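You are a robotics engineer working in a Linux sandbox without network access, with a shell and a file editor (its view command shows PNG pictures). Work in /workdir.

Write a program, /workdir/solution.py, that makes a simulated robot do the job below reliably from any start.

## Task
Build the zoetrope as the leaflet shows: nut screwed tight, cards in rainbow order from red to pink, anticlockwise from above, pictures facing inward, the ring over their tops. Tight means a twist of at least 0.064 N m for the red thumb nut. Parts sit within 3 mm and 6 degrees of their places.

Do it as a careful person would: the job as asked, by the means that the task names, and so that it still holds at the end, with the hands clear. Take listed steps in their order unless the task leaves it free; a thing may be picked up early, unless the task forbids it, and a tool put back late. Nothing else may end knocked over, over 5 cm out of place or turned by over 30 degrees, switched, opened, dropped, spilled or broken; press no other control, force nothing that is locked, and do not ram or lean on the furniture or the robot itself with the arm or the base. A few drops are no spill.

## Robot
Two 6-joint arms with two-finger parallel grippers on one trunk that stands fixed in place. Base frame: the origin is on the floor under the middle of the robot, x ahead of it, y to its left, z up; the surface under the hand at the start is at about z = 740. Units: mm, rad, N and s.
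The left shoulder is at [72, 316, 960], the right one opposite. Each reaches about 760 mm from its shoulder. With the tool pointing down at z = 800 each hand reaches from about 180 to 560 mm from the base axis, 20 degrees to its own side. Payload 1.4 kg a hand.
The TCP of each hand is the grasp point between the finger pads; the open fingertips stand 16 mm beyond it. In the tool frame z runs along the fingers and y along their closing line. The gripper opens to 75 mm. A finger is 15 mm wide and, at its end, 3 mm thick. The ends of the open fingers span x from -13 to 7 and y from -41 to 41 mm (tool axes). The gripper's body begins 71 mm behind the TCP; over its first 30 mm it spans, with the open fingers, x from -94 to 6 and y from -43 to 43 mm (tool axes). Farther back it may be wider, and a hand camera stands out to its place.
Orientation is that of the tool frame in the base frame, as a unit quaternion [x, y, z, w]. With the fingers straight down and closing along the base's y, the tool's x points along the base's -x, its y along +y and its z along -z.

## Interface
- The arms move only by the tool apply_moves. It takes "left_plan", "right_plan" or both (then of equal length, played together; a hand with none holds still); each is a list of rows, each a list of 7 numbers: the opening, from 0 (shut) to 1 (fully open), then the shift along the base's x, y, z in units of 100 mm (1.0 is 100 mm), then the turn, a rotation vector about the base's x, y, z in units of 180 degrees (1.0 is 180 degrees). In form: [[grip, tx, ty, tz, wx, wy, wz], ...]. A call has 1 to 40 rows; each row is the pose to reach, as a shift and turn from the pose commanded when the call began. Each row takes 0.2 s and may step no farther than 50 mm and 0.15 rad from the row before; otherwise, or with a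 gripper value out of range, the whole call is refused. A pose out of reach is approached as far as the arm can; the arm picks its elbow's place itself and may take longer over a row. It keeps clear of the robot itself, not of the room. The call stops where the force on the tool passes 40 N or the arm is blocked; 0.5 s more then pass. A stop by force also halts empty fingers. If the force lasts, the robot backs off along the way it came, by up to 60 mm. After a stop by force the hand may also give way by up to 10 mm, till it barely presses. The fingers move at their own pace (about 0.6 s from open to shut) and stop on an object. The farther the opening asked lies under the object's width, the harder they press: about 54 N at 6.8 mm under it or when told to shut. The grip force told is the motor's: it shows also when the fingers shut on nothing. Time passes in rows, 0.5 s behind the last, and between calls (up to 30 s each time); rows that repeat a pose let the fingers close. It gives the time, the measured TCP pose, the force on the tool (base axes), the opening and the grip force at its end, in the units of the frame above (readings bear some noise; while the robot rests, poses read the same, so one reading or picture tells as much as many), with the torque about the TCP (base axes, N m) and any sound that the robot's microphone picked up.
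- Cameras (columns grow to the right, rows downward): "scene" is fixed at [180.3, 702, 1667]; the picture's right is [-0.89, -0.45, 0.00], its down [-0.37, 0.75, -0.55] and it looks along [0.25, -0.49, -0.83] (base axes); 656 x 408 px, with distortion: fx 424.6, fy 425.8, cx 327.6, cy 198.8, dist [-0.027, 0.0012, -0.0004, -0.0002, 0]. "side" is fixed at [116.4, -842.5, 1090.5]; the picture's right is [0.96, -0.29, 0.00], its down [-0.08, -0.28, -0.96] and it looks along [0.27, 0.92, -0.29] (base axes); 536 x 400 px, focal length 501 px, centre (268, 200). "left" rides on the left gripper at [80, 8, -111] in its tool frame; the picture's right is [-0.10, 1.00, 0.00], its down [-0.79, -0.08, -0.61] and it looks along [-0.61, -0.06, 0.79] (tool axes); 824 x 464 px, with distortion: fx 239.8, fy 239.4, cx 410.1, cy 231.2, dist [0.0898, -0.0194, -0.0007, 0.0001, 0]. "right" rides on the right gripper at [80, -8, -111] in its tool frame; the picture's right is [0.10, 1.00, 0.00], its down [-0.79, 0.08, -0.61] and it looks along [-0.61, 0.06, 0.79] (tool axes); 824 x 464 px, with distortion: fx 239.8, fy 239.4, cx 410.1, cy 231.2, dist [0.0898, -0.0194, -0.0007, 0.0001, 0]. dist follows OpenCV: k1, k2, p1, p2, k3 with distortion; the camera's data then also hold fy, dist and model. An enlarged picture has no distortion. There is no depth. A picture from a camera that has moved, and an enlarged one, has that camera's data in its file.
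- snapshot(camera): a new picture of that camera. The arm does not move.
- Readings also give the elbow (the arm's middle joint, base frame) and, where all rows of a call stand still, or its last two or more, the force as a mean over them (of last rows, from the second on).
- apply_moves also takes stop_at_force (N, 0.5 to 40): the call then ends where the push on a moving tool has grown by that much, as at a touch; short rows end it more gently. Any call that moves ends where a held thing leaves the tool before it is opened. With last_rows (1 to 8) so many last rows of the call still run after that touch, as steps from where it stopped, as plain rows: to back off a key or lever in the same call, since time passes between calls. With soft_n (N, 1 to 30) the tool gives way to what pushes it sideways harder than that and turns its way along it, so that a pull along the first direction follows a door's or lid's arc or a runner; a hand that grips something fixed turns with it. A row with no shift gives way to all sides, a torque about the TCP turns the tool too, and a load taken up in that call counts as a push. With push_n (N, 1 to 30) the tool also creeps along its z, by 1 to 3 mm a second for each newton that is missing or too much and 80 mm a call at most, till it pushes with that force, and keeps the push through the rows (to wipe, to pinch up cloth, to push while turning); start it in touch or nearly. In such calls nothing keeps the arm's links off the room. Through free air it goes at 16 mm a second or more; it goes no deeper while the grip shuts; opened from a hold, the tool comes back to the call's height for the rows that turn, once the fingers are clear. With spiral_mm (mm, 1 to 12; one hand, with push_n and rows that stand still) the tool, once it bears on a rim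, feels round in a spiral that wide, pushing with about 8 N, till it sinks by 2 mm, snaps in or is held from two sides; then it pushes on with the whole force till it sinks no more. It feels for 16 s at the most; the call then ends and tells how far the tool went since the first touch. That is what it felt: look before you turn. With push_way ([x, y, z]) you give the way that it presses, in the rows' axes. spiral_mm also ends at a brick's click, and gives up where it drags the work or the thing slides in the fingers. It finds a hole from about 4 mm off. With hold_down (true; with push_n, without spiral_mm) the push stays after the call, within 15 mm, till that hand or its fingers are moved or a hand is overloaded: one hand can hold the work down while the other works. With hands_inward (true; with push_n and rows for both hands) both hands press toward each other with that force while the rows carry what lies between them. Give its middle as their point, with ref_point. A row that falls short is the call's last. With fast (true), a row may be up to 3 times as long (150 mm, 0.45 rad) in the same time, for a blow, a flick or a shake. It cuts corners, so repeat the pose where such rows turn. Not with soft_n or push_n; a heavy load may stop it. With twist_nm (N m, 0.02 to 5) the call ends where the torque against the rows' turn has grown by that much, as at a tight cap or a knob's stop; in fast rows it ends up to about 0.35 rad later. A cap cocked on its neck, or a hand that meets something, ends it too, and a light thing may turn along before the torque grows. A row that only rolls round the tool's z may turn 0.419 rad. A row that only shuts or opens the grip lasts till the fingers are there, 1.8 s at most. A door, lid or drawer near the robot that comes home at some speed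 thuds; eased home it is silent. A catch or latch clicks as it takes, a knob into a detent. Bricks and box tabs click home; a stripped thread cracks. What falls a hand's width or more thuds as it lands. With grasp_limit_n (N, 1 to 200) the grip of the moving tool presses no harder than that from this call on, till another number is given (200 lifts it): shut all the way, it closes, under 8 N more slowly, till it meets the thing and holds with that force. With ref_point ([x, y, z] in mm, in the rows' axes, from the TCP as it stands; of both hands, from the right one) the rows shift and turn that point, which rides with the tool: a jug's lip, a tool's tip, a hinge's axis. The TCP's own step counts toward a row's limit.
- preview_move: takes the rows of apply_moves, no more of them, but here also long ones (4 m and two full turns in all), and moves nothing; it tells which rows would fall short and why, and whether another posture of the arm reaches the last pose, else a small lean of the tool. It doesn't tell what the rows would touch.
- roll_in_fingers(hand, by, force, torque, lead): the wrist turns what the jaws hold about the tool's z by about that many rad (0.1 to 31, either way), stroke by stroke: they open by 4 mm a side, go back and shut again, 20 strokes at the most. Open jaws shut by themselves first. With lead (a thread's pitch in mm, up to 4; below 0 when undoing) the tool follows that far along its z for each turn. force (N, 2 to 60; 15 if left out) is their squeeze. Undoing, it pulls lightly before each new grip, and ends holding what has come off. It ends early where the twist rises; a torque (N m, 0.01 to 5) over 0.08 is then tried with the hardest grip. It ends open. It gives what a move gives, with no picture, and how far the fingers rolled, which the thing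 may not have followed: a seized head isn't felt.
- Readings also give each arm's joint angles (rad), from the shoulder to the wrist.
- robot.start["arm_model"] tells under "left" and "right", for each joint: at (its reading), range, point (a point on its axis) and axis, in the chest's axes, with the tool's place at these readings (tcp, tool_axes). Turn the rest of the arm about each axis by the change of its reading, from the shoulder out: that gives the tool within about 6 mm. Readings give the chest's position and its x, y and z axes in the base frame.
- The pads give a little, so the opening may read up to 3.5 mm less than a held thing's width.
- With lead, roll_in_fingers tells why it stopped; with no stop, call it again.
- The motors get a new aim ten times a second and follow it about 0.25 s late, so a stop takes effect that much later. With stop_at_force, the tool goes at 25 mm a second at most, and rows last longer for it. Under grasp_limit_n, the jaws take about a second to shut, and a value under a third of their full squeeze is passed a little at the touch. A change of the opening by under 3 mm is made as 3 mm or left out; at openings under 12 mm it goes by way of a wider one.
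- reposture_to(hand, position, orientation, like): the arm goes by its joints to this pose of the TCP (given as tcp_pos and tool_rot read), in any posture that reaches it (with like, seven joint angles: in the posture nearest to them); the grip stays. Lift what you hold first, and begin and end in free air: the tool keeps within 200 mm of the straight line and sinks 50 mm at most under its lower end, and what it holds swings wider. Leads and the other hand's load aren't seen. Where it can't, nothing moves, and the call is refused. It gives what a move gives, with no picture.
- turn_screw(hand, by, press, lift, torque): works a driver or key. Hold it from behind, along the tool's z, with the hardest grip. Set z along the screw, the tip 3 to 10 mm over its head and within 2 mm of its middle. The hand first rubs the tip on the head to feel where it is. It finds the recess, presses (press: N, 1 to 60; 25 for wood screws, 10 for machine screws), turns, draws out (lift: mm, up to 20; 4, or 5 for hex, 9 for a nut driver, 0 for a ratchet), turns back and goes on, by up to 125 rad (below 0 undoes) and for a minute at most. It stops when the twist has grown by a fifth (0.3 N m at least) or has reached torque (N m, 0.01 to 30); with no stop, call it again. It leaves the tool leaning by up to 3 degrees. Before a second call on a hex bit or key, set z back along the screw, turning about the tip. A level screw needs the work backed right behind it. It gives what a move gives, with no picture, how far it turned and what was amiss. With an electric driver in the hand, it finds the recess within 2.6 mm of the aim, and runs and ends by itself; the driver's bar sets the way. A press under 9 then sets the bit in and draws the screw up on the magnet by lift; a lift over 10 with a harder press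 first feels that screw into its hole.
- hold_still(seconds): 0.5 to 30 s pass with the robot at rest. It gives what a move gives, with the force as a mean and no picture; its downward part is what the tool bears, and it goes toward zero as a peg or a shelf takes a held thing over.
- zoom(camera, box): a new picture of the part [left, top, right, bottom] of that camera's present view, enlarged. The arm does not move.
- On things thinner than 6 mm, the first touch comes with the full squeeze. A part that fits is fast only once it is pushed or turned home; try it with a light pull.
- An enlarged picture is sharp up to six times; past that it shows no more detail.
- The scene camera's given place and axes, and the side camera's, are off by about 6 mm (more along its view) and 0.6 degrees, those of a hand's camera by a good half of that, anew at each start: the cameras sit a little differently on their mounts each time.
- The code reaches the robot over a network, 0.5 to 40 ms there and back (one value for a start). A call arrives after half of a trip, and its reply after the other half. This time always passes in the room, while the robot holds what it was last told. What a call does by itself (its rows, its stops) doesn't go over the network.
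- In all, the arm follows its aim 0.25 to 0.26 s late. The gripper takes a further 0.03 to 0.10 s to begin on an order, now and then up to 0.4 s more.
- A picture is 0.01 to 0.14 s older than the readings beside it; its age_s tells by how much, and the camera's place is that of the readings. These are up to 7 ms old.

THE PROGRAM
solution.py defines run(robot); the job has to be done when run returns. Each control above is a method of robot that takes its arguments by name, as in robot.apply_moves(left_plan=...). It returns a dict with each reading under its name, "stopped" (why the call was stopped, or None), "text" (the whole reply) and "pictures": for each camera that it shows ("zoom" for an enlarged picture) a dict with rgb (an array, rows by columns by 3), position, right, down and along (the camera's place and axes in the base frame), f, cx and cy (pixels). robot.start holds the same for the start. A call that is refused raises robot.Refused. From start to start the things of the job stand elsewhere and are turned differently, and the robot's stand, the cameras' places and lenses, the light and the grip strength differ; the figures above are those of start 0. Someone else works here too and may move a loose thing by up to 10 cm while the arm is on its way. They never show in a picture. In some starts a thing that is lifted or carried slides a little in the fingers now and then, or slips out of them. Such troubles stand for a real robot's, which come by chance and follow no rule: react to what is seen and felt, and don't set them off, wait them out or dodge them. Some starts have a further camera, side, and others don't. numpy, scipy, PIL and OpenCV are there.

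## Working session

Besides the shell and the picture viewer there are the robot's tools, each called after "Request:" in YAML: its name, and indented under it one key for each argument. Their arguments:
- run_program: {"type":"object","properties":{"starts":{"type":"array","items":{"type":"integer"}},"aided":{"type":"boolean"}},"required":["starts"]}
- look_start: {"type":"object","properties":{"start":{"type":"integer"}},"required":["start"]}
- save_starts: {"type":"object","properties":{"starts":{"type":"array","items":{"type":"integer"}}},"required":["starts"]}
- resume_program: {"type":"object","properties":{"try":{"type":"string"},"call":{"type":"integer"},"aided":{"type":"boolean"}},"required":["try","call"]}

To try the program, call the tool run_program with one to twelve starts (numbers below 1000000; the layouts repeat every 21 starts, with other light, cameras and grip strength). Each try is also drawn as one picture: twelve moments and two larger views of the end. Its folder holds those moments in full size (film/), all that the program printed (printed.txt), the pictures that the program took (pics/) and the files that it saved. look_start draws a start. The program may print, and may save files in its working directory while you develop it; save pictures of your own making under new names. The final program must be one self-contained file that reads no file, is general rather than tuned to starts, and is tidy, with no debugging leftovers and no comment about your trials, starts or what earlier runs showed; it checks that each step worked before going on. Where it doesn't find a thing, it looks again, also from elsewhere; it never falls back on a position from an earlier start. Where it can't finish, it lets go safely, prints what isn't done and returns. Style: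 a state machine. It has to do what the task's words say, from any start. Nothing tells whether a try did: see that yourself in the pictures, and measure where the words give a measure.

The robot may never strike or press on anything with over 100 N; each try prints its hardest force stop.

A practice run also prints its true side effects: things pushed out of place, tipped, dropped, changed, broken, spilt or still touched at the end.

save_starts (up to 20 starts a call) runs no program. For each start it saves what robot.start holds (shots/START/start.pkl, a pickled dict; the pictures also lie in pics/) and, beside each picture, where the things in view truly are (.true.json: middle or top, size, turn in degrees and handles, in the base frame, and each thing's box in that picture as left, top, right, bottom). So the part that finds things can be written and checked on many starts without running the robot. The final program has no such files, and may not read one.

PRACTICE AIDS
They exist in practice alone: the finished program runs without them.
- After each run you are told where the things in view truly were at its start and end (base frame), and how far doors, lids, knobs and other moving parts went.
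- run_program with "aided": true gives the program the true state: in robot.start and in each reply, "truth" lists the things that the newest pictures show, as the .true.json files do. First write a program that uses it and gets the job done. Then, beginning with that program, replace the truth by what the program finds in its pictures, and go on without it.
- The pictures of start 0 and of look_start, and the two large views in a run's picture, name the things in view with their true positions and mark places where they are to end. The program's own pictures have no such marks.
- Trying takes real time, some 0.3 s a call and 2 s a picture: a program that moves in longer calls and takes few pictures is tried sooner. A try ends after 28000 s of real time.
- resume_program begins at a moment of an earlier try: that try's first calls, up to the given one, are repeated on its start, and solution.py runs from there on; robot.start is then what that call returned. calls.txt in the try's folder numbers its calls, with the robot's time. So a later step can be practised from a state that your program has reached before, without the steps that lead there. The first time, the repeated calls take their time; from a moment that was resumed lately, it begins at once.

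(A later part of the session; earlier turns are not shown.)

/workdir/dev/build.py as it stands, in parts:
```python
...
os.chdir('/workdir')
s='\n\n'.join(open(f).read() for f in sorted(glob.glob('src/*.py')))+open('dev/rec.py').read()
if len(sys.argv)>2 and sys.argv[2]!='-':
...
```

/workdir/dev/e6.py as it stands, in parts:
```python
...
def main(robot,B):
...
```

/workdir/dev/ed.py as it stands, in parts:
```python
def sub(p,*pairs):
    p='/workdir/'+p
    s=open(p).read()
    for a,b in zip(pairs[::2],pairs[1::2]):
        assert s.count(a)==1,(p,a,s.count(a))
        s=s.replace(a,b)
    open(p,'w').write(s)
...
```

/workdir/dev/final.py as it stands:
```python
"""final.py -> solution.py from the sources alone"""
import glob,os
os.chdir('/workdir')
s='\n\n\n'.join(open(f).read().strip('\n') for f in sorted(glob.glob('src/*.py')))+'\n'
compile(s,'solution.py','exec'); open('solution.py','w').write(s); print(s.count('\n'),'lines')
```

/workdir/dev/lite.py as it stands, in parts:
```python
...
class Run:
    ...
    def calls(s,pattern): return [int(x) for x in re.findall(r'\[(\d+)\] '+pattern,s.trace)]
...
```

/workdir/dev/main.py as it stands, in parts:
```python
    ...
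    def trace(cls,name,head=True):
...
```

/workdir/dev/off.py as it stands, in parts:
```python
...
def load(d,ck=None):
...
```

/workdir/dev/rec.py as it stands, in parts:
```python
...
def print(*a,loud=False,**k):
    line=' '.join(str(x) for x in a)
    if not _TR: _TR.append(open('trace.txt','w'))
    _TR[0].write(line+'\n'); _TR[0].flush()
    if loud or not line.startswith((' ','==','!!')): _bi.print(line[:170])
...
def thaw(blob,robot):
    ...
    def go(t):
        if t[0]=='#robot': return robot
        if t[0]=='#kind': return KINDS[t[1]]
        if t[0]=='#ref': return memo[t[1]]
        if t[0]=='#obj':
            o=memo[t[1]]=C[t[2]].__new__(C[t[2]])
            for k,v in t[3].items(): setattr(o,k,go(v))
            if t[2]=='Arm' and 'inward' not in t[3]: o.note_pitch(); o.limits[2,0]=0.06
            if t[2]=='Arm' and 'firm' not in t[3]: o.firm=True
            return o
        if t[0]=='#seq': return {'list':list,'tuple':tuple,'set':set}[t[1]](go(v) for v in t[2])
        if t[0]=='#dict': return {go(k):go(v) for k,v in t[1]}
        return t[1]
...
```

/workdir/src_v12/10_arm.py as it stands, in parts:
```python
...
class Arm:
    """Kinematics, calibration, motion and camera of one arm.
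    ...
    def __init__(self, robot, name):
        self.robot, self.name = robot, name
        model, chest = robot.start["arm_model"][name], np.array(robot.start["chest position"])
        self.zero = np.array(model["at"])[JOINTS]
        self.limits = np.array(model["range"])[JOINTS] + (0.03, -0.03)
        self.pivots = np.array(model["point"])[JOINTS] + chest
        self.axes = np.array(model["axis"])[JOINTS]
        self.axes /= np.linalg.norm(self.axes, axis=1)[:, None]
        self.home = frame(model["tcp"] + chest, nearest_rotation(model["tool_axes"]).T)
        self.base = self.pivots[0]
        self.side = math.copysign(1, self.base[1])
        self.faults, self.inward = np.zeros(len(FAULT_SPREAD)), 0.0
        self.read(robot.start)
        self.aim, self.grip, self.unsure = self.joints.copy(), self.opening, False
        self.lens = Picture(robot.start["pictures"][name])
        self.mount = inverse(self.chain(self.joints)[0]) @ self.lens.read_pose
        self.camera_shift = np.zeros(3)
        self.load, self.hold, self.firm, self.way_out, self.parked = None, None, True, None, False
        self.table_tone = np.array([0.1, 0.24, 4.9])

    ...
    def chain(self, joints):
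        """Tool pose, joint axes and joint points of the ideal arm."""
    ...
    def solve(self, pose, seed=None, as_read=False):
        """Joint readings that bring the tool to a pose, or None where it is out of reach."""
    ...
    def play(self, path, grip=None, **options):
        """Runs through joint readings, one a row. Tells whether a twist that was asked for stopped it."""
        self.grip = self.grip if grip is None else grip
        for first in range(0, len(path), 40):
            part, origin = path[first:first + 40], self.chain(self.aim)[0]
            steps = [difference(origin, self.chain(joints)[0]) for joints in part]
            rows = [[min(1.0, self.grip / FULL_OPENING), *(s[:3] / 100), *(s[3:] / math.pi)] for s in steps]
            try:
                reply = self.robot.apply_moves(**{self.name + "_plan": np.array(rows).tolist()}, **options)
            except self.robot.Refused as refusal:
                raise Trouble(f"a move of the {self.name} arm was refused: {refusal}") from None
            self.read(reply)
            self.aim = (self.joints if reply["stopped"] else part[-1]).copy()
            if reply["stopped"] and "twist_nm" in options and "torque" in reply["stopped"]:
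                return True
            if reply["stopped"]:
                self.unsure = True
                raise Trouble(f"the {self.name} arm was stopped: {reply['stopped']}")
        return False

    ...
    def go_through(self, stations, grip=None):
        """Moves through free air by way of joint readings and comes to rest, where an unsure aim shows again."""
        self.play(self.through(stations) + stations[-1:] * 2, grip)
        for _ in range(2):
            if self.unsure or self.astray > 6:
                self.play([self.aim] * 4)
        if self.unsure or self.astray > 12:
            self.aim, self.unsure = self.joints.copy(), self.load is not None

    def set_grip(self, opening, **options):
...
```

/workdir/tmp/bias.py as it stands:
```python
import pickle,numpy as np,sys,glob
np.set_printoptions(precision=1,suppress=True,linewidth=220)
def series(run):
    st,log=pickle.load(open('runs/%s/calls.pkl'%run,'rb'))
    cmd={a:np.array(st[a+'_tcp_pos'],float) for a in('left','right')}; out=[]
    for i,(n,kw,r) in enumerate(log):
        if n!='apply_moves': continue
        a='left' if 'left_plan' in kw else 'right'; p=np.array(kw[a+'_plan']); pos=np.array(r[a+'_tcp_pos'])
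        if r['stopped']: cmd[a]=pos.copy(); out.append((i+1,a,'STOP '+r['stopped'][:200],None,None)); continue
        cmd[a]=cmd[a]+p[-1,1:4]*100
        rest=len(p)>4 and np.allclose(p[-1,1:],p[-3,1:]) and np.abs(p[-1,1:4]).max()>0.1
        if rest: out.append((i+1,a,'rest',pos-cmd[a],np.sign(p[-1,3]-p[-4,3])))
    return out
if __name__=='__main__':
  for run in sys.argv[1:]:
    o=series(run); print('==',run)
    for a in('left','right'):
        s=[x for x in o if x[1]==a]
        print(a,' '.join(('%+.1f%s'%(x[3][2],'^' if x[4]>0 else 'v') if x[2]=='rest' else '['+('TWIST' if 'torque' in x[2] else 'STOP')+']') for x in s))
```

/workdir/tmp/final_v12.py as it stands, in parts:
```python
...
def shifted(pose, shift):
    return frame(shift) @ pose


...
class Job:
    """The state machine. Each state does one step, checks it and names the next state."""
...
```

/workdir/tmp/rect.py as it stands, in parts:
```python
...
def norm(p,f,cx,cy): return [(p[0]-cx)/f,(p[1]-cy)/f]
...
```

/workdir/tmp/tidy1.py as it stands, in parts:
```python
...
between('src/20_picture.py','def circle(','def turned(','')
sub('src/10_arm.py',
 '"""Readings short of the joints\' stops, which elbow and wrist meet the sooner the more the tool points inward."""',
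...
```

View /workdir/tmp/m.png

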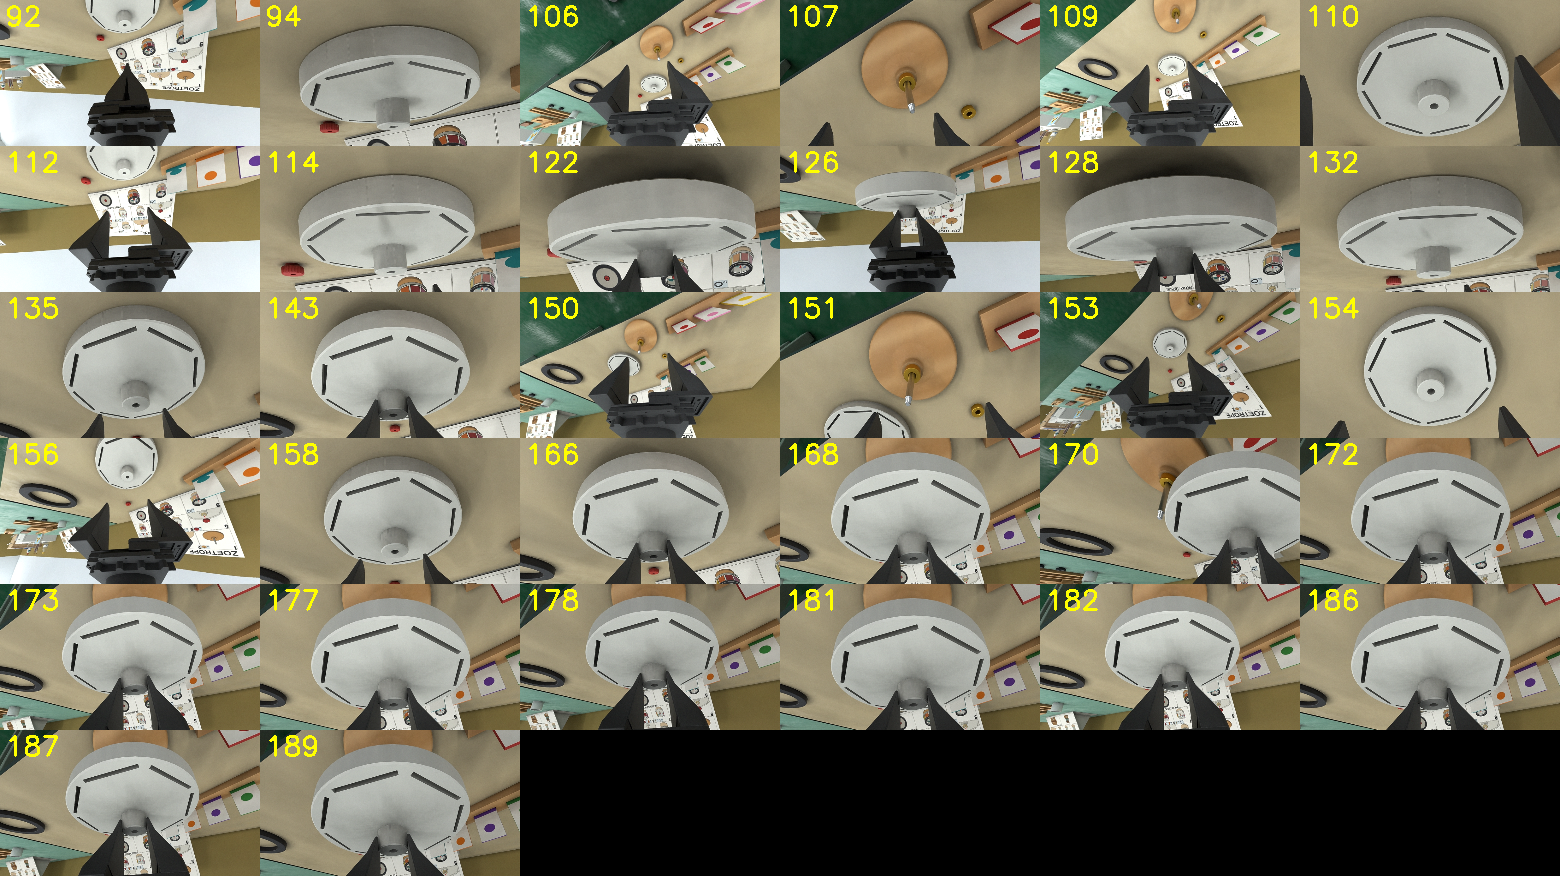

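```bash
cd /workdir && cat > tmp/bias3.py <<'EOF'
import sys,glob,re,os,numpy as np; sys.path.insert(0,'tmp')
from bias import series
np.set_printoptions(precision=2,suppress=True)
runs=[os.path.basename(d) for p in('045','046','047','048','050','051','052','053') for d in sorted(glob.glob('runs/%s_*'%p)) if os.path.exists(d+'/calls.pkl')]
m=[]
for run in runs:
    o=series(run)
    for a in('left','right'):
        s=[x for x in o if x[1]==a and x[2]=='rest']; z=np.array([x[3] for x in s])
        w=[np.median(z[i:i+6],0) for i in range(len(z)-5)]; m+=w
        big=[(s[i+5][0],v.round(1).tolist()) for i,v in enumerate(w) if np.linalg.norm(v)>2.5]
        if big: print(run,a,len(big),big[:3])
m=np.array(m); print(len(m),m.mean(0),m.std(0),[(t,int((np.linalg.norm(m,axis=1)>t).sum())) for t in(2,2.5,3)])
EOF
python3 tmp/bias3.py
```

```text
045_start39 left 4 [(24, [2.8, 0.2, -1.0]), (158, [-2.2, 0.1, -2.2]), (159, [-2.8, 0.6, -2.2])]
045_start74 left 3 [(136, [-3.2, 0.1, -2.3]), (139, [-3.4, 0.1, -2.3]), (171, [-3.1, -0.1, -1.0])]
046_start35 right 1 [(658, [-1.1, -1.0, -2.3])]
046_start36 left 2 [(362, [1.8, 1.8, -0.9]), (394, [2.5, 1.8, -1.4])]
046_start36 right 3 [(151, [-1.9, -1.5, -1.3]), (172, [-1.9, -1.5, -1.5]), (232, [-1.9, -1.5, -1.5])]
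046_start37 left 4 [(355, [-0.0, 0.9, -2.3]), (359, [0.2, 1.5, -2.3]), (388, [-0.3, 1.5, -2.3])]
046_start46 right 4 [(103, [-1.5, -2.1, -0.9]), (108, [-1.7, -2.5, -1.4]), (122, [-1.7, -2.5, -1.4])]
047_start24 left 4 [(67, [-2.4, 1.0, -0.9]), (69, [-2.4, 1.1, -0.6]), (78, [-2.4, 1.3, -0.5])]
047_start28 left 4 [(158, [-2.4, 0.9, -1.0]), (176, [-2.4, 1.2, -1.0]), (179, [-2.4, 1.2, -1.0])]
047_start57 right 2 [(146, [-2.4, -1.2, -0.4]), (178, [-2.4, -1.2, -0.5])]
048_start27 left 12 [(278, [-1.2, -0.2, 2.2]), (290, [-1.2, -1.3, 2.2]), (298, [-1.4, -1.8, 1.8])]
048_start80 right 1 [(629, [-1.0, -1.4, -2.0])]
050_start49 left 5 [(147, [-2.4, 1.3, -0.8]), (149, [-2.6, 2.0, -0.9]), (178, [-2.4, 2.0, -0.9])]
050_start80 right 1 [(123, [-1.2, -1.7, -1.9])]
050_start95 left 4 [(146, [-2.4, -0.0, -1.7]), (148, [-3.4, 0.3, -1.6]), (150, [-3.4, 0.8, -2.3])]
051_start116 left 4 [(136, [-1.8, 1.0, -1.9]), (138, [-3.4, 1.1, -1.4]), (140, [-3.5, 1.2, -1.4])]
051_start70 left 1 [(141, [-1.7, 1.6, -1.1])]
052_start43 left 4 [(415, [2.2, 1.1, -0.6]), (427, [2.2, 1.2, -0.3]), (700, [2.7, -0.3, -0.1])]
053_start55 right 1 [(497, [-1.0, -0.5, -2.6])]
053_start60 left 6 [(23, [2.9, -0.3, -0.6]), (173, [-2.4, 1.1, -3.4]), (175, [-2.4, 1.0, -3.4])]
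3193 [-0.28  0.21 -0.08] [0.66 0.59 0.63] [(2, 166), (2.5, 70), (3, 24)]
```

```bash
cd /workdir && cat > tmp/fix1.py <<'EOF'
import sys; sys.path.insert(0,'dev')
from ed import sub
sub('src/10_arm.py',
 '''        self.aim, self.grip, self.unsure = self.joints.copy(), self.opening, False
''','''        self.aim, self.grip, self.unsure, self.lags = self.joints.copy(), self.opening, False, []
''',
 '''                self.unsure = True
''','''                self.unsure |= "left the tool" not in reply["stopped"]
''',
 '''            self.aim, self.unsure = self.joints.copy(), self.load is not None
''','''            self.aim, self.unsure, self.lags = self.joints.copy(), self.load is not None, [np.zeros(3)]
        elif self.lags:
            self.refine_aim()

    def refine_aim(self):
        """Corrects an aim that was taken from a single rest by the tool's median offset at all rests since."""
        self.lags.append((self.pose - self.aimed)[:3, 3])
        offset = np.median(self.lags, 0)
        self.lags = [lag - offset for lag in self.lags]
        self.aim = self.solve(shifted(self.chain(self.aim)[0], offset), self.aim, as_read=True)
''')
sub('dev/rec.py',"            if t[2]=='Arm' and 'firm' not in t[3]: o.firm=True\n","            if t[2]=='Arm' and 'firm' not in t[3]: o.firm=True\n            if t[2]=='Arm' and 'lags' not in t[3]: o.lags=[]\n")
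EOF
python3 tmp/fix1.py && cat dev/build.py && cat > dev/z1.py <<'EOF'
EOF
cat dev/main.py > dev/z1.py && cat >> dev/z1.py <<'EOF'
_survey=Job.survey
def _biased(s):
    r=_survey(s); arm=s.shop.arms[0]
    arm.aim=arm.solve(shifted(arm.chain(arm.aim)[0],(2,-2,-5)),arm.aim,as_read=True); arm.lags=[np.zeros(3)]
    return r
Job.survey=_biased
_go=Arm.go_through
def _traced(a,*x,**k):
    _go(a,*x,**k); print('   rest',a.name,len(a.lags),(a.pose-a.aimed)[:3,3])
Arm.go_through=_traced
EOF
python3 -u dev/fake.py 0 -q | tail -1; python3 dev/build.py dev/z1.py
```

```text
"""build.py script.py [checkpoint file] -> solution.py"""
import sys,glob,base64,zlib,os,re
os.chdir('/workdir')
s='\n\n'.join(open(f).read() for f in sorted(glob.glob('src/*.py')))+open('dev/rec.py').read()
if len(sys.argv)>2 and sys.argv[2]!='-':
    n=int(re.findall(r'ck_(\d+)',sys.argv[2])[0])
    s+='CHECKPOINT=(%d,_zl.decompress(_b64.b64decode(%r)))\n'%(n,base64.b64encode(zlib.compress(open(sys.argv[2],'rb').read())))
s+=(open('dev/main.py').read() if '/y' in sys.argv[1] else '')+open(sys.argv[1]).read()
if len(sys.argv)>3: s+='STOP_AT=%r\n'%sys.argv[3]
compile(s,'solution.py','exec'); open('solution.py','w').write(s); print(len(s.split('\n')),'lines')
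0 OK 17s cpu, 233 calls 597s: 
2925 lines
```

Request:
run_program:
  starts: [136]

```text
start 136: the program ran to its end; ended at 1044 s after 829 calls; force stops 0; side effects: none; picture: runs/056_start136/film.png
truly, at the start (base frame, mm): spindle stand middle [520.0, 128.0, 797.0], turned 21.0 degrees; brass collar middle [599.0, -22.0, 746.0], turned -78.0 degrees; brass collar middle [655.0, -5.0, 746.0], turned 172.0 degrees; slotted turntable middle [459.0, -118.0, 760.0], turned -92.0 degrees; red picture card middle [371.0, 245.0, 788.0], turned 86.0 degrees; orange picture card middle [567.0, 339.0, 788.0], turned 87.0 degrees; yellow picture card middle [382.0, 376.0, 788.0], turned 86.0 degrees; green picture card middle [573.0, 471.0, 788.0], turned 87.0 degrees; teal picture card middle [565.0, 273.0, 788.0], turned 87.0 degrees; blue picture card middle [387.0, 442.0, 788.0], turned 86.0 degrees; purple picture card middle [570.0, 405.0, 788.0], turned 87.0 degrees; pink picture card middle [377.0, 311.0, 788.0], turned 86.0 degrees; black rim ring middle [481.0, -353.0, 748.0], turned -174.0 degrees; red thumb nut middle [474.0, 0.0, 747.0], turned -106.0 degrees; card rack middle [381.0, 343.0, 749.0], turned -94.0 degrees
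truly, at the end (base frame, mm): spindle stand middle [375.0, 67.0, 797.0], turned -14.0 degrees; brass collar middle [376.0, 67.0, 786.0], turned -77.0 degrees; brass collar middle [375.0, 67.0, 838.0], turned 171.0 degrees; slotted turntable middle [375.0, 67.0, 812.0], turned -92.0 degrees; red picture card middle [424.0, 114.0, 838.0], turned 133.0 degrees; orange picture card middle [377.0, 135.0, 838.0], turned 178.0 degrees; yellow picture card middle [329.0, 117.0, 838.0], turned -137.0 degrees; green picture card middle [307.0, 69.0, 838.0], turned -92.0 degrees; teal picture card middle [326.0, 21.0, 838.0], turned -46.0 degrees; blue picture card middle [373.0, -1.0, 838.0], turned -2.0 degrees; purple picture card middle [422.0, 18.0, 838.0], turned 43.0 degrees; pink picture card middle [443.0, 66.0, 838.0], turned 88.0 degrees; black rim ring middle [375.0, 68.0, 877.0], turned -155.0 degrees; red thumb nut middle [375.0, 67.0, 852.0], turned -151.0 degrees; card rack middle [381.0, 343.0, 749.0], turned -94.0 degrees; card rack middle [562.0, 373.0, 749.0], turned -94.0 degrees
The zoetrope is built.
```

```bash
cd /workdir && python3 dev/final.py && python3 tmp/unused.py; grep -c STOPPED runs/056_start136/trace.txt; grep STOPPED runs/056_start136/trace.txt | cut -c1-120; for a in left right; do echo $a; grep "rest $a" runs/056_start136/trace.txt | sed 's/.*rest [a-z]* //; s/[][]//g' | awk '{printf "%s:%+.1f ",$1,$4}'; echo; done; grep -E "touch_down|ring_miss|TROUBLE" runs/056_start136/trace.txt | grep -v " fit " | cut -c1-140
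```

```text
2769 lines
2
   [call 337] STOPPED stopped in row 21 (left hand): the torque grew by the amount asked; the commanded pose is now the 
   [call 344] STOPPED stopped in row 4 (left hand): the torque grew by the amount asked; the commanded pose is now the m
left
0:+1.0 0:+0.6 0:-0.8 0:+1.3 0:+0.8 0:+0.8 0:-0.9 0:+1.4 0:-0.8 0:-1.4 0:+0.0 0:-1.2 2:+4.0 3:-0.0 4:-2.5 5:-0.0 6:+0.7 7:+0.0 8:+2.5 9:-0.1 10:-1.9 11:-1.7 12:-0.3 13:+0.0 14:-2.8 15:-0.4 16:+1.2 17:-1.1 18:+0.6 19:-0.3 20:+0.0 21:+0.2 22:+0.0 23:+0.1 24:+1.1 25:-0.8 26:+0.4 27:-1.0 28:-0.4 29:+0.3 30:-1.0 31:-1.6 32:-1.1 33:+1.5 34:-2.0 35:+2.2 36:+0.8 37:-0.2 38:+0.3 39:-1.2 40:-1.7 41:-1.1 42:+0.1 
right
0:-0.3 0:-0.1 0:+0.4 0:-0.4 0:-0.2 0:-1.0 0:-0.5 0:-1.2 0:+0.1 0:+2.1 0:-0.2 0:+0.2 0:+0.6 0:-0.5 0:-2.0 0:+0.1 0:-0.2 0:+1.1 0:-1.8 0:-2.2 0:-2.1 0:-3.0 0:+1.6 0:-2.7 0:-0.2 0:+0.6 0:+1.6 0:-0.5 0:-0.3 0:+1.0 0:+0.9 0:-0.5 0:+0.1 
  [751] touch_down -> None lag [-0.21  1.3   2.79]
  [753] ring_miss -> [-2.81 -1.02 -4.02] lag [-0.21  1.3   2.79]
  [757] ring_miss -> [-0.39  1.27 -4.06] lag [0.33 1.98 2.86]
  [761] ring_miss -> [-0.58  0.53 -3.79] lag [0.45 1.68 3.  ]
  [765] ring_miss -> [-1.03  3.06 -2.85] lag [ 1.    1.06 -1.33]
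  [810] touch_down -> None lag [0.01 0.79 3.1 ]
  [812] ring_miss -> [-1.83  1.73 -3.98] lag [0.01 0.79 3.1 ]
  [816] ring_miss -> [ 1.1  -0.32 -4.16] lag [ 0.78 -0.2   2.87]
  [820] ring_miss -> [ 0.66  0.98 -4.18] lag [0.78 0.5  2.87]
  [824] ring_miss -> [ 0.34  0.81 -4.01] lag [1.15 1.08 2.88]
  [828] ring_miss -> [ 0.52  1.14 -1.97] lag [ 0.52 -0.69 -0.76]
```

```bash
cd /workdir && cp -r src src_v13 && cp solution.py tmp/final_v13.py && diff tmp/final_v12.py solution.py; grep -c "Recorder\|trace.txt" solution.py
```

```text
227c227
<         self.aim, self.grip, self.unsure = self.joints.copy(), self.opening, False
---
>         self.aim, self.grip, self.unsure, self.lags = self.joints.copy(), self.opening, False, []
347c347
<                 self.unsure = True
---
>                 self.unsure |= "left the tool" not in reply["stopped"]
457c457,466
<             self.aim, self.unsure = self.joints.copy(), self.load is not None
---
>             self.aim, self.unsure, self.lags = self.joints.copy(), self.load is not None, [np.zeros(3)]
>         elif self.lags:
>             self.refine_aim()
> 
>     def refine_aim(self):
>         """Corrects an aim that was taken from a single rest by the tool's median offset at all rests since."""
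>         self.lags.append((self.pose - self.aimed)[:3, 3])
>         offset = np.median(self.lags, 0)
>         self.lags = [lag - offset for lag in self.lags]
>         self.aim = self.solve(shifted(self.chain(self.aim)[0], offset), self.aim, as_read=True)
0
```

Request:
run_program:
  starts: [138,139,140,141,142,143]

```text
start 138: the program ran to its end; ended at 920 s after 705 calls; force stops 0; side effects: none; picture: runs/057_start138/film.png
truly, at the start (base frame, mm): spindle stand middle [612.0, 108.0, 797.0], turned 161.0 degrees; brass collar middle [629.0, -25.0, 746.0], turned 27.0 degrees; brass collar middle [388.0, 151.0, 746.0], turned 166.0 degrees; slotted turntable middle [444.0, -164.0, 760.0], turned -178.0 degrees; red picture card middle [427.0, 283.0, 788.0], turned 108.0 degrees; orange picture card middle [563.0, 329.0, 788.0], turned 81.0 degrees; yellow picture card middle [385.0, 409.0, 788.0], turned 108.0 degrees; green picture card middle [582.0, 460.0, 788.0], turned 81.0 degrees; teal picture card middle [553.0, 264.0, 788.0], turned 81.0 degrees; blue picture card middle [364.0, 471.0, 788.0], turned 108.0 degrees; purple picture card middle [572.0, 395.0, 788.0], turned 81.0 degrees; pink picture card middle [406.0, 346.0, 788.0], turned 108.0 degrees; black rim ring middle [389.0, -375.0, 748.0], turned 153.0 degrees; red thumb nut middle [491.0, 112.0, 747.0], turned 169.0 degrees; card rack middle [397.0, 378.0, 749.0], turned -72.0 degrees
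truly, at the end (base frame, mm): spindle stand middle [366.0, 51.0, 797.0], turned 132.0 degrees; brass collar middle [366.0, 51.0, 838.0], turned 79.0 degrees; brass collar middle [366.0, 51.0, 786.0], turned 149.0 degrees; slotted turntable middle [366.0, 51.0, 812.0], turned -118.0 degrees; red picture card middle [397.0, 111.0, 838.0], turned 153.0 degrees; orange picture card middle [345.0, 116.0, 838.0], turned -162.0 degrees; yellow picture card middle [306.0, 82.0, 838.0], turned -117.0 degrees; green picture card middle [301.0, 31.0, 838.0], turned -72.0 degrees; teal picture card middle [334.0, -9.0, 838.0], turned -27.0 degrees; blue picture card middle [387.0, -14.0, 838.0], turned 18.0 degrees; purple picture card middle [426.0, 20.0, 838.0], turned 63.0 degrees; pink picture card middle [431.0, 72.0, 838.0], turned 108.0 degrees; black rim ring middle [365.0, 50.0, 877.0], turned 174.0 degrees; red thumb nut middle [366.0, 51.0, 852.0], turned 173.0 degrees; card rack middle [397.0, 378.0, 749.0], turned -72.0 degrees; card rack middle [548.0, 364.0, 749.0], turned -99.0 degrees
The zoetrope is built.

start 139: the program ran to its end; ended at 888 s after 676 calls; force stops 0; side effects: none; picture: runs/057_start139/film.png
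truly, at the start (base frame, mm): spindle stand middle [593.0, 76.0, 797.0], turned 111.0 degrees; brass collar middle [366.0, 165.0, 746.0], turned 66.0 degrees; brass collar middle [466.0, 46.0, 746.0], turned -96.0 degrees; slotted turntable middle [544.0, -148.0, 760.0], turned -75.0 degrees; red picture card middle [451.0, 218.0, 788.0], turned 86.0 degrees; orange picture card middle [557.0, 361.0, 788.0], turned 78.0 degrees; yellow picture card middle [461.0, 350.0, 788.0], turned 86.0 degrees; green picture card middle [585.0, 490.0, 788.0], turned 78.0 degrees; teal picture card middle [543.0, 296.0, 788.0], turned 78.0 degrees; blue picture card middle [467.0, 416.0, 788.0], turned 86.0 degrees; purple picture card middle [571.0, 425.0, 788.0], turned 78.0 degrees; pink picture card middle [456.0, 284.0, 788.0], turned 86.0 degrees; black rim ring middle [572.0, -348.0, 748.0], turned 84.0 degrees; red thumb nut middle [395.0, 284.0, 747.0], turned -91.0 degrees; card rack middle [460.0, 317.0, 749.0], turned -94.0 degrees; card rack middle [566.0, 393.0, 749.0], turned -102.0 degrees
truly, at the end (base frame, mm): spindle stand middle [417.0, 47.0, 797.0], turned 78.0 degrees; brass collar middle [418.0, 47.0, 838.0], turned 41.0 degrees; brass collar middle [417.0, 47.0, 786.0], turned -100.0 degrees; slotted turntable middle [418.0, 47.0, 812.0], turned -24.0 degrees; red picture card middle [445.0, 109.0, 838.0], turned 156.0 degrees; orange picture card middle [393.0, 111.0, 838.0], turned -159.0 degrees; yellow picture card middle [356.0, 75.0, 838.0], turned -114.0 degrees; green picture card middle [354.0, 23.0, 838.0], turned -69.0 degrees; teal picture card middle [390.0, -15.0, 838.0], turned -24.0 degrees; blue picture card middle [442.0,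 -16.0, 838.0], turned 21.0 degrees; purple picture card middle [480.0, 19.0, 838.0], turned 66.0 degrees; pink picture card middle [481.0, 71.0, 838.0], turned 111.0 degrees; black rim ring middle [418.0, 47.0, 877.0], turned 156.0 degrees; red thumb nut middle [417.0, 47.0, 852.0], turned 175.0 degrees; card rack middle [460.0, 317.0, 749.0], turned -94.0 degrees; card rack middle [562.0, 373.0, 749.0], turned -102.0 degrees
The zoetrope is built.

start 140: the program ran to its end; ended at 888 s after 675 calls; force stops 0; side effects: none; picture: runs/057_start140/film.png
truly, at the start (base frame, mm): spindle stand middle [530.0, 170.0, 797.0], turned -14.0 degrees; brass collar middle [592.0, 48.0, 746.0], turned -102.0 degrees; brass collar middle [639.0, 63.0, 746.0], turned 158.0 degrees; slotted turntable middle [619.0, -161.0, 760.0], turned 19.0 degrees; red picture card middle [399.0, 302.0, 788.0], turned 90.0 degrees; orange picture card middle [554.0, 381.0, 788.0], turned 122.0 degrees; yellow picture card middle [400.0, 434.0, 788.0], turned 90.0 degrees; green picture card middle [485.0, 493.0, 788.0], turned 122.0 degrees; teal picture card middle [589.0, 325.0, 788.0], turned 122.0 degrees; blue picture card middle [401.0, 500.0, 788.0], turned 90.0 degrees; purple picture card middle [520.0, 437.0, 788.0], turned 122.0 degrees; pink picture card middle [400.0, 368.0, 788.0], turned 90.0 degrees; black rim ring middle [405.0, -312.0, 748.0], turned 107.0 degrees; red thumb nut middle [415.0, 92.0, 747.0], turned -68.0 degrees; card rack middle [401.0, 401.0, 749.0], turned -90.0 degrees; card rack middle [538.0, 410.0, 749.0], turned -58.0 degrees
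truly, at the end (base frame, mm): spindle stand middle [376.0, 94.0, 797.0], turned -53.0 degrees; brass collar middle [376.0, 94.0, 786.0], turned -134.0 degrees; brass collar middle [376.0, 94.0, 838.0], turned 139.0 degrees; slotted turntable middle [376.0, 94.0, 812.0], turned 28.0 degrees; red picture card middle [408.0, 34.0, 838.0], turned 28.0 degrees; orange picture card middle [441.0, 75.0, 838.0], turned 73.0 degrees; yellow picture card middle [436.0, 126.0, 838.0], turned 118.0 degrees; green picture card middle [396.0, 159.0, 838.0], turned 163.0 degrees; teal picture card middle [344.0, 154.0, 838.0], turned -152.0 degrees; blue picture card middle [311.0, 114.0, 838.0], turned -107.0 degrees; purple picture card middle [316.0, 63.0, 838.0], turned -62.0 degrees; pink picture card middle [356.0, 30.0, 838.0], turned -17.0 degrees; black rim ring middle [377.0, 94.0, 877.0], turned 102.0 degrees; red thumb nut middle [376.0, 94.0, 852.0], turned 28.0 degrees; card rack middle [401.0, 401.0, 749.0], turned -91.0 degrees; card rack middle [538.0, 410.0, 749.0], turned -59.0 degrees
The zoetrope is built.

start 141: the program ran to its end; ended at 1053 s after 815 calls; force stops 0; side effects: none; picture: runs/057_start141/film.png
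truly, at the start (base frame, mm): spindle stand middle [507.0, 196.0, 797.0], turned -151.0 degrees; brass collar middle [640.0, 282.0, 746.0], turned -98.0 degrees; brass collar middle [418.0, 60.0, 746.0], turned 67.0 degrees; slotted turntable middle [631.0, -108.0, 760.0], turned 16.0 degrees; red picture card middle [435.0, 407.0, 788.0], turned 88.0 degrees; orange picture card middle [526.0, 426.0, 788.0], turned 80.0 degrees; yellow picture card middle [439.0, 539.0, 788.0], turned 88.0 degrees; green picture card middle [550.0, 556.0, 788.0], turned 80.0 degrees; teal picture card middle [514.0, 362.0, 788.0], turned 80.0 degrees; blue picture card middle [441.0, 605.0, 788.0], turned 88.0 degrees; purple picture card middle [538.0, 491.0, 788.0], turned 80.0 degrees; pink picture card middle [437.0, 473.0, 788.0], turned 88.0 degrees; black rim ring middle [402.0, -157.0, 748.0], turned -84.0 degrees; red thumb nut middle [412.0, 319.0, 747.0], turned -14.0 degrees; card rack middle [440.0, 506.0, 749.0], turned -92.0 degrees
truly, at the end (base frame, mm): spindle stand middle [359.0, 76.0, 797.0], turned 172.0 degrees; brass collar middle [359.0, 77.0, 838.0], turned 58.0 degrees; brass collar middle [358.0, 76.0, 786.0], turned 34.0 degrees; slotted turntable middle [359.0, 77.0, 812.0], turned -126.0 degrees; red picture card middle [319.0, 23.0, 838.0], turned -36.0 degrees; orange picture card middle [369.0, 10.0, 838.0], turned 9.0 degrees; yellow picture card middle [414.0, 37.0, 838.0], turned 54.0 degrees; green picture card middle [426.0, 87.0, 838.0], turned 99.0 degrees; teal picture card middle [398.0, 131.0, 838.0], turned 144.0 degrees; blue picture card middle [348.0, 144.0, 838.0], turned -171.0 degrees; purple picture card middle [304.0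, 117.0, 838.0], turned -126.0 degrees; pink picture card middle [292.0, 67.0, 838.0], turned -81.0 degrees; black rim ring middle [359.0, 77.0, 877.0], turned -112.0 degrees; red thumb nut middle [359.0, 76.0, 852.0], turned -6.0 degrees; card rack middle [438.0, 506.0, 749.0], turned -92.0 degrees; card rack middle [533.0, 459.0, 749.0], turned -100.0 degrees
seat_card: the green card does not go to the bottom of its slot
seat_card: the green card does not go to the bottom of its slot
fit_ring: the right arm was stopped: stopped in row 9 (right hand): the held thing left the tool; the commanded pose is now the measured one
The zoetrope is built.

start 142: the program ran to its end; ended at 918 s after 675 calls; force stops 0; side effects: none; picture: runs/057_start142/film.png
truly, at the start (base frame, mm): spindle stand middle [506.0, 155.0, 797.0], turned -86.0 degrees; brass collar middle [382.0, 84.0, 746.0], turned -60.0 degrees; brass collar middle [542.0, 53.0, 746.0], turned -35.0 degrees; slotted turntable middle [582.0, -124.0, 760.0], turned -91.0 degrees; red picture card middle [379.0, 201.0, 788.0], turned 91.0 degrees; orange picture card middle [534.0, 376.0, 788.0], turned 87.0 degrees; yellow picture card middle [376.0, 332.0, 788.0], turned 91.0 degrees; green picture card middle [540.0, 507.0, 788.0], turned 87.0 degrees; teal picture card middle [531.0, 310.0, 788.0], turned 87.0 degrees; blue picture card middle [375.0, 398.0, 788.0], turned 91.0 degrees; purple picture card middle [537.0, 442.0, 788.0], turned 87.0 degrees; pink picture card middle [378.0, 267.0, 788.0], turned 91.0 degrees; black rim ring middle [400.0, -284.0, 748.0], turned -94.0 degrees; red thumb nut middle [508.0, -6.0, 747.0], turned 162.0 degrees; card rack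 middle [378.0, 300.0, 749.0], turned -89.0 degrees; card rack middle [537.0, 408.0, 749.0], turned -93.0 degrees
truly, at the end (base frame, mm): spindle stand middle [363.0, 20.0, 797.0], turned -135.0 degrees; brass collar middle [363.0, 20.0, 786.0], turned 1.0 degrees; brass collar middle [363.0, 20.0, 838.0], turned -103.0 degrees; slotted turntable middle [363.0, 20.0, 812.0], turned -137.0 degrees; red picture card middle [313.0, -26.0, 838.0], turned -47.0 degrees; orange picture card middle [361.0, -47.0, 838.0], turned -2.0 degrees; yellow picture card middle [409.0, -28.0, 838.0], turned 43.0 degrees; green picture card middle [431.0, 19.0, 838.0], turned 88.0 degrees; teal picture card middle [412.0, 68.0, 838.0], turned 133.0 degrees; blue picture card middle [365.0, 89.0, 838.0], turned 178.0 degrees; purple picture card middle [316.0, 70.0, 838.0], turned -136.0 degrees; pink picture card middle [295.0, 23.0, 838.0], turned -91.0 degrees; black rim ring middle [363.0, 21.0, 877.0], turned -63.0 degrees; red thumb nut middle [363.0, 20.0, 852.0], turned 110.0 degrees; card rack middle [378.0, 300.0, 749.0], turned -89.0 degrees; card rack middle [536.0, 409.0, 749.0], turned -93.0 degrees
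mount_collar: the left arm was stopped: stopped in row 10 (left hand): the held thing left the tool; the commanded pose is now the measured one
fit_ring: the right arm was stopped: stopped in row 6 (right hand): the held thing left the tool; the commanded pose is now the measured one
The zoetrope is built.

start 143: the program ran to its end; ended at 978 s after 663 calls; force stops 0; side effects: none; picture: runs/057_start143/film.png
truly, at the start (base frame, mm): spindle stand middle [518.0, 119.0, 797.0], turned -153.0 degrees; brass collar middle [447.0, -5.0, 746.0], turned 65.0 degrees; brass collar middle [649.0, 140.0, 746.0], turned 12.0 degrees; slotted turntable middle [614.0, -61.0, 760.0], turned -90.0 degrees; red picture card middle [451.0, 383.0, 788.0], turned 97.0 degrees; orange picture card middle [665.0, 433.0, 788.0], turned 116.0 degrees; yellow picture card middle [436.0, 514.0, 788.0], turned 97.0 degrees; green picture card middle [608.0, 552.0, 788.0], turned 116.0 degrees; teal picture card middle [693.0, 373.0, 788.0], turned 116.0 degrees; blue picture card middle [428.0, 580.0, 788.0], turned 97.0 degrees; purple picture card middle [636.0, 492.0, 788.0], turned 116.0 degrees; pink picture card middle [443.0, 449.0, 788.0], turned 97.0 degrees; black rim ring middle [536.0, -299.0, 748.0], turned 36.0 degrees; red thumb nut middle [385.0, 22.0, 747.0], turned -151.0 degrees; card rack middle [441.0, 482.0, 749.0], turned -83.0 degrees
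truly, at the end (base frame, mm): spindle stand middle [408.0, 131.0, 797.0], turned -159.0 degrees; brass collar middle [407.0, 131.0, 786.0], turned 94.0 degrees; brass collar middle [407.0, 131.0, 838.0], turned 65.0 degrees; slotted turntable middle [407.0, 131.0, 812.0], turned -19.0 degrees; red picture card middle [472.0, 108.0, 838.0], turned 71.0 degrees; orange picture card middle [468.0, 161.0, 838.0], turned 116.0 degrees; yellow picture card middle [429.0, 195.0, 838.0], turned 161.0 degrees; green picture card middle [377.0, 192.0, 838.0], turned -154.0 degrees; teal picture card middle [343.0, 153.0, 838.0], turned -109.0 degrees; blue picture card middle [346.0, 101.0, 838.0], turned -64.0 degrees; purple picture card middle [385.0, 67.0, 838.0], turned -19.0 degrees; pink picture card middle [437.0, 70.0, 838.0], turned 26.0 degrees; black rim ring middle [408.0, 130.0, 877.0], turned -15.0 degrees; red thumb nut middle [408.0, 131.0, 852.0], turned -39.0 degrees; card rack middle [440.0, 482.0, 749.0], turned -83.0 degrees; easel head bar middle [555.0, -745.0, 747.0], turned 0.0 degrees
mount_collar: the collar is not where it was
The zoetrope is built.
```

```bash
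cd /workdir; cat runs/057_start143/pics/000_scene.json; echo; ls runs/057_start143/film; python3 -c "
from PIL import Image; import glob
fs=sorted(glob.glob('runs/057_start143/film/*.png'))
a,b=[Image.open(f).convert('RGB') for f in (fs[2],fs[-1])]
o=Image.new('RGB',(1280,1600)); o.paste(a.resize((1280,800),Image.BICUBIC),(0,0)); o.paste(b.resize((1280,800),Image.BICUBIC),(0,800)); o.save('tmp/cmp143.png')"
```

```text
{"position": [311.0, 951.7, 1474.3], "right": [-0.9865, -0.1638, 0.0], "down": [-0.1071, 0.6446, -0.757], "along": [0.124, -0.7468, -0.6534], "f": 438.8, "cx": 327.6, "cy": 198.8, "fy": 440.0, "dist": [-0.027, 0.0012, -0.0004, -0.0002, 0], "model": "radial", "age_s": 0.061}
00_0s.png
01_38s.png
02_76s.png
03_119s.png
04_150s.png
05_222s.png
06_281s.png
07_401s.png
08_529s.png
09_729s.png
10_859s.png
11_978s.png
```

View /workdir/tmp/cmp143.png

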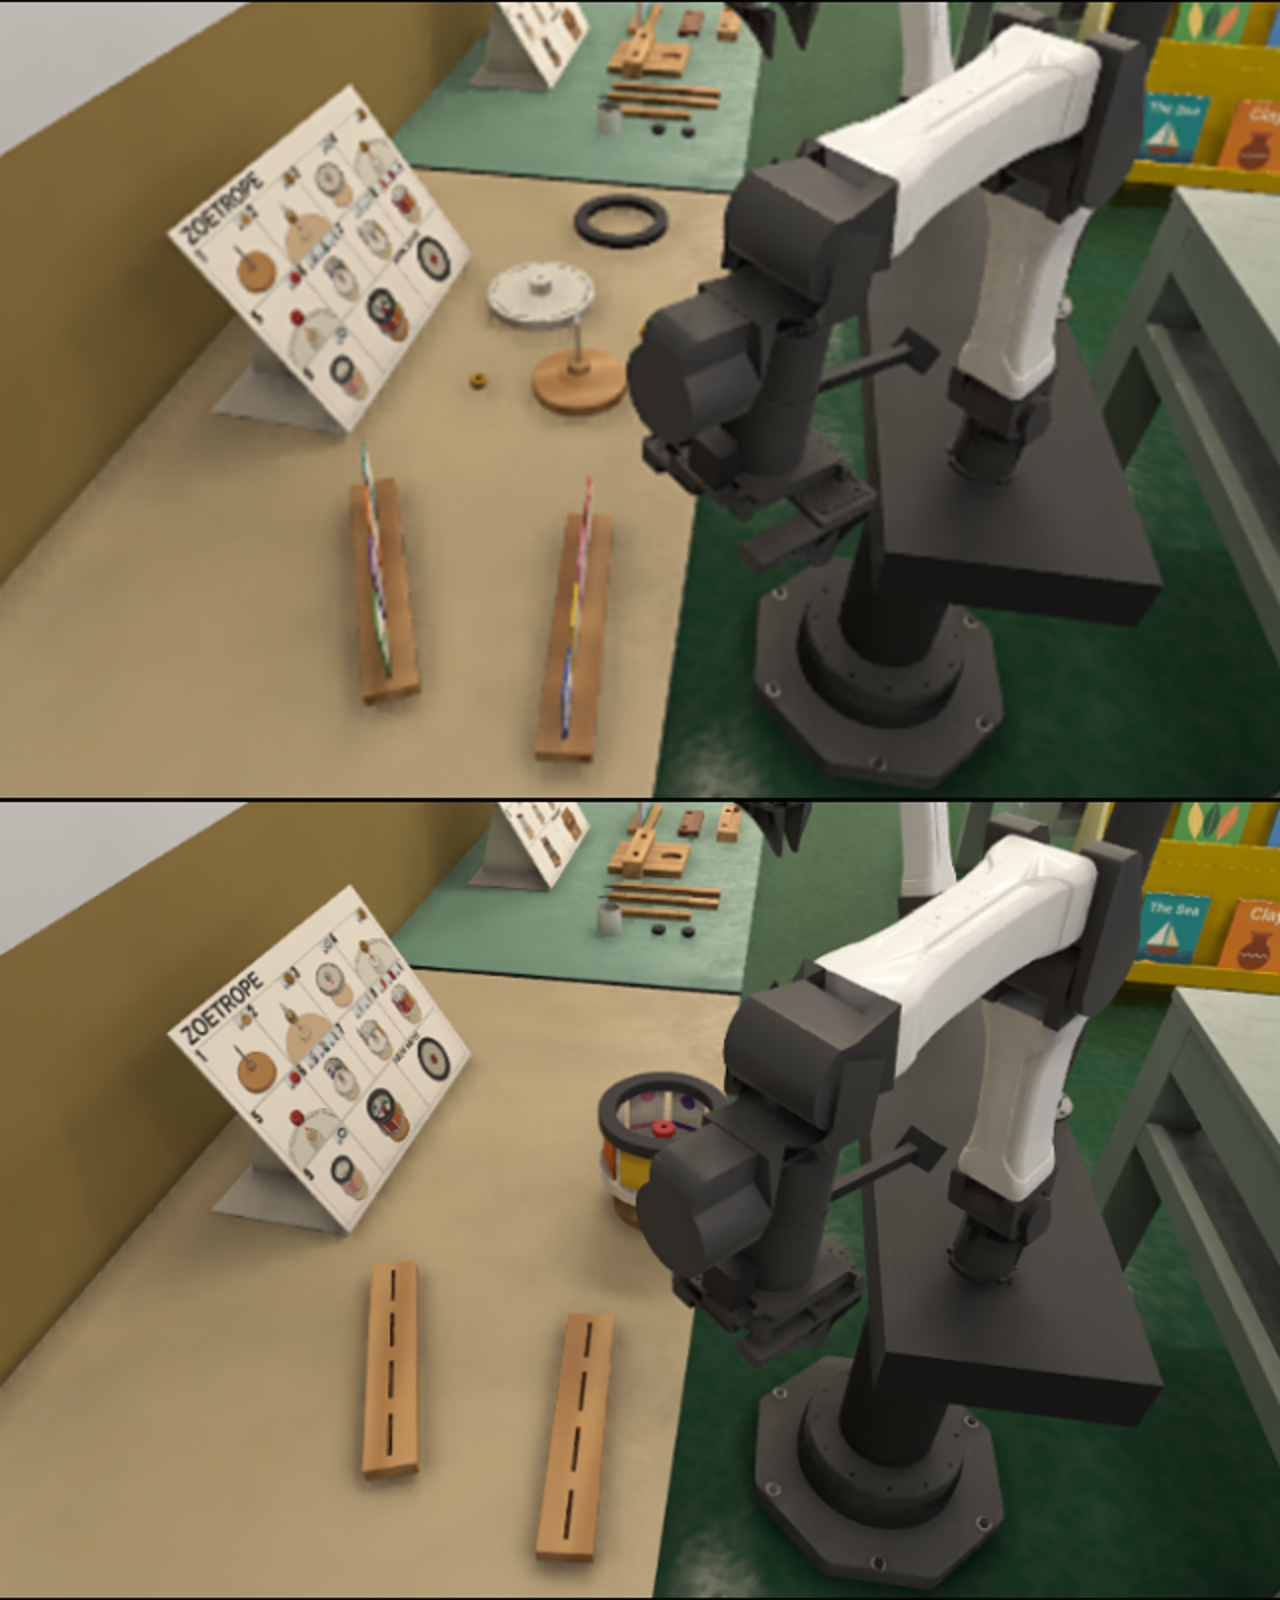

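```bash
cd /workdir && cat > tmp/rk2.py <<'EOF'
import json,sys,numpy as np
def measure(run,sets):
    c=json.load(open('runs/%s/pics/000_scene.json'%run)); f=c['f']*640/656
    def bp(u,v,z=758):
        r=np.array(c['right'])*(u-320)/f+np.array(c['down'])*(v-200)/f+c['along']
        return (c['position']+r*(z-c['position'][2])/r[2])[:2]
    for n,pts in sets.items():
        p=np.array([bp(*q) for q in np.array(pts)/2]); a,b=p[:2].mean(0),p[2:].mean(0)
        print(n,p.mean(0).round(),'len',np.linalg.norm(a-b).round(),'yaw',np.degrees(np.arctan2(*(b-a)[::-1])).round(1))
if __name__=='__main__':
    measure('057_start143',{'start':[(349,484),(395,478),(420,686),(363,697)],'end':[(372,463),(416,461),(418,665),(362,671)]})
EOF
python3 tmp/rk2.py; cmp solution.py tmp/final_v13.py && echo same
```

```text
start [667. 450.] len 279.0 yaw 116.4
end [665. 421.] len 279.0 yaw 111.0
same
```

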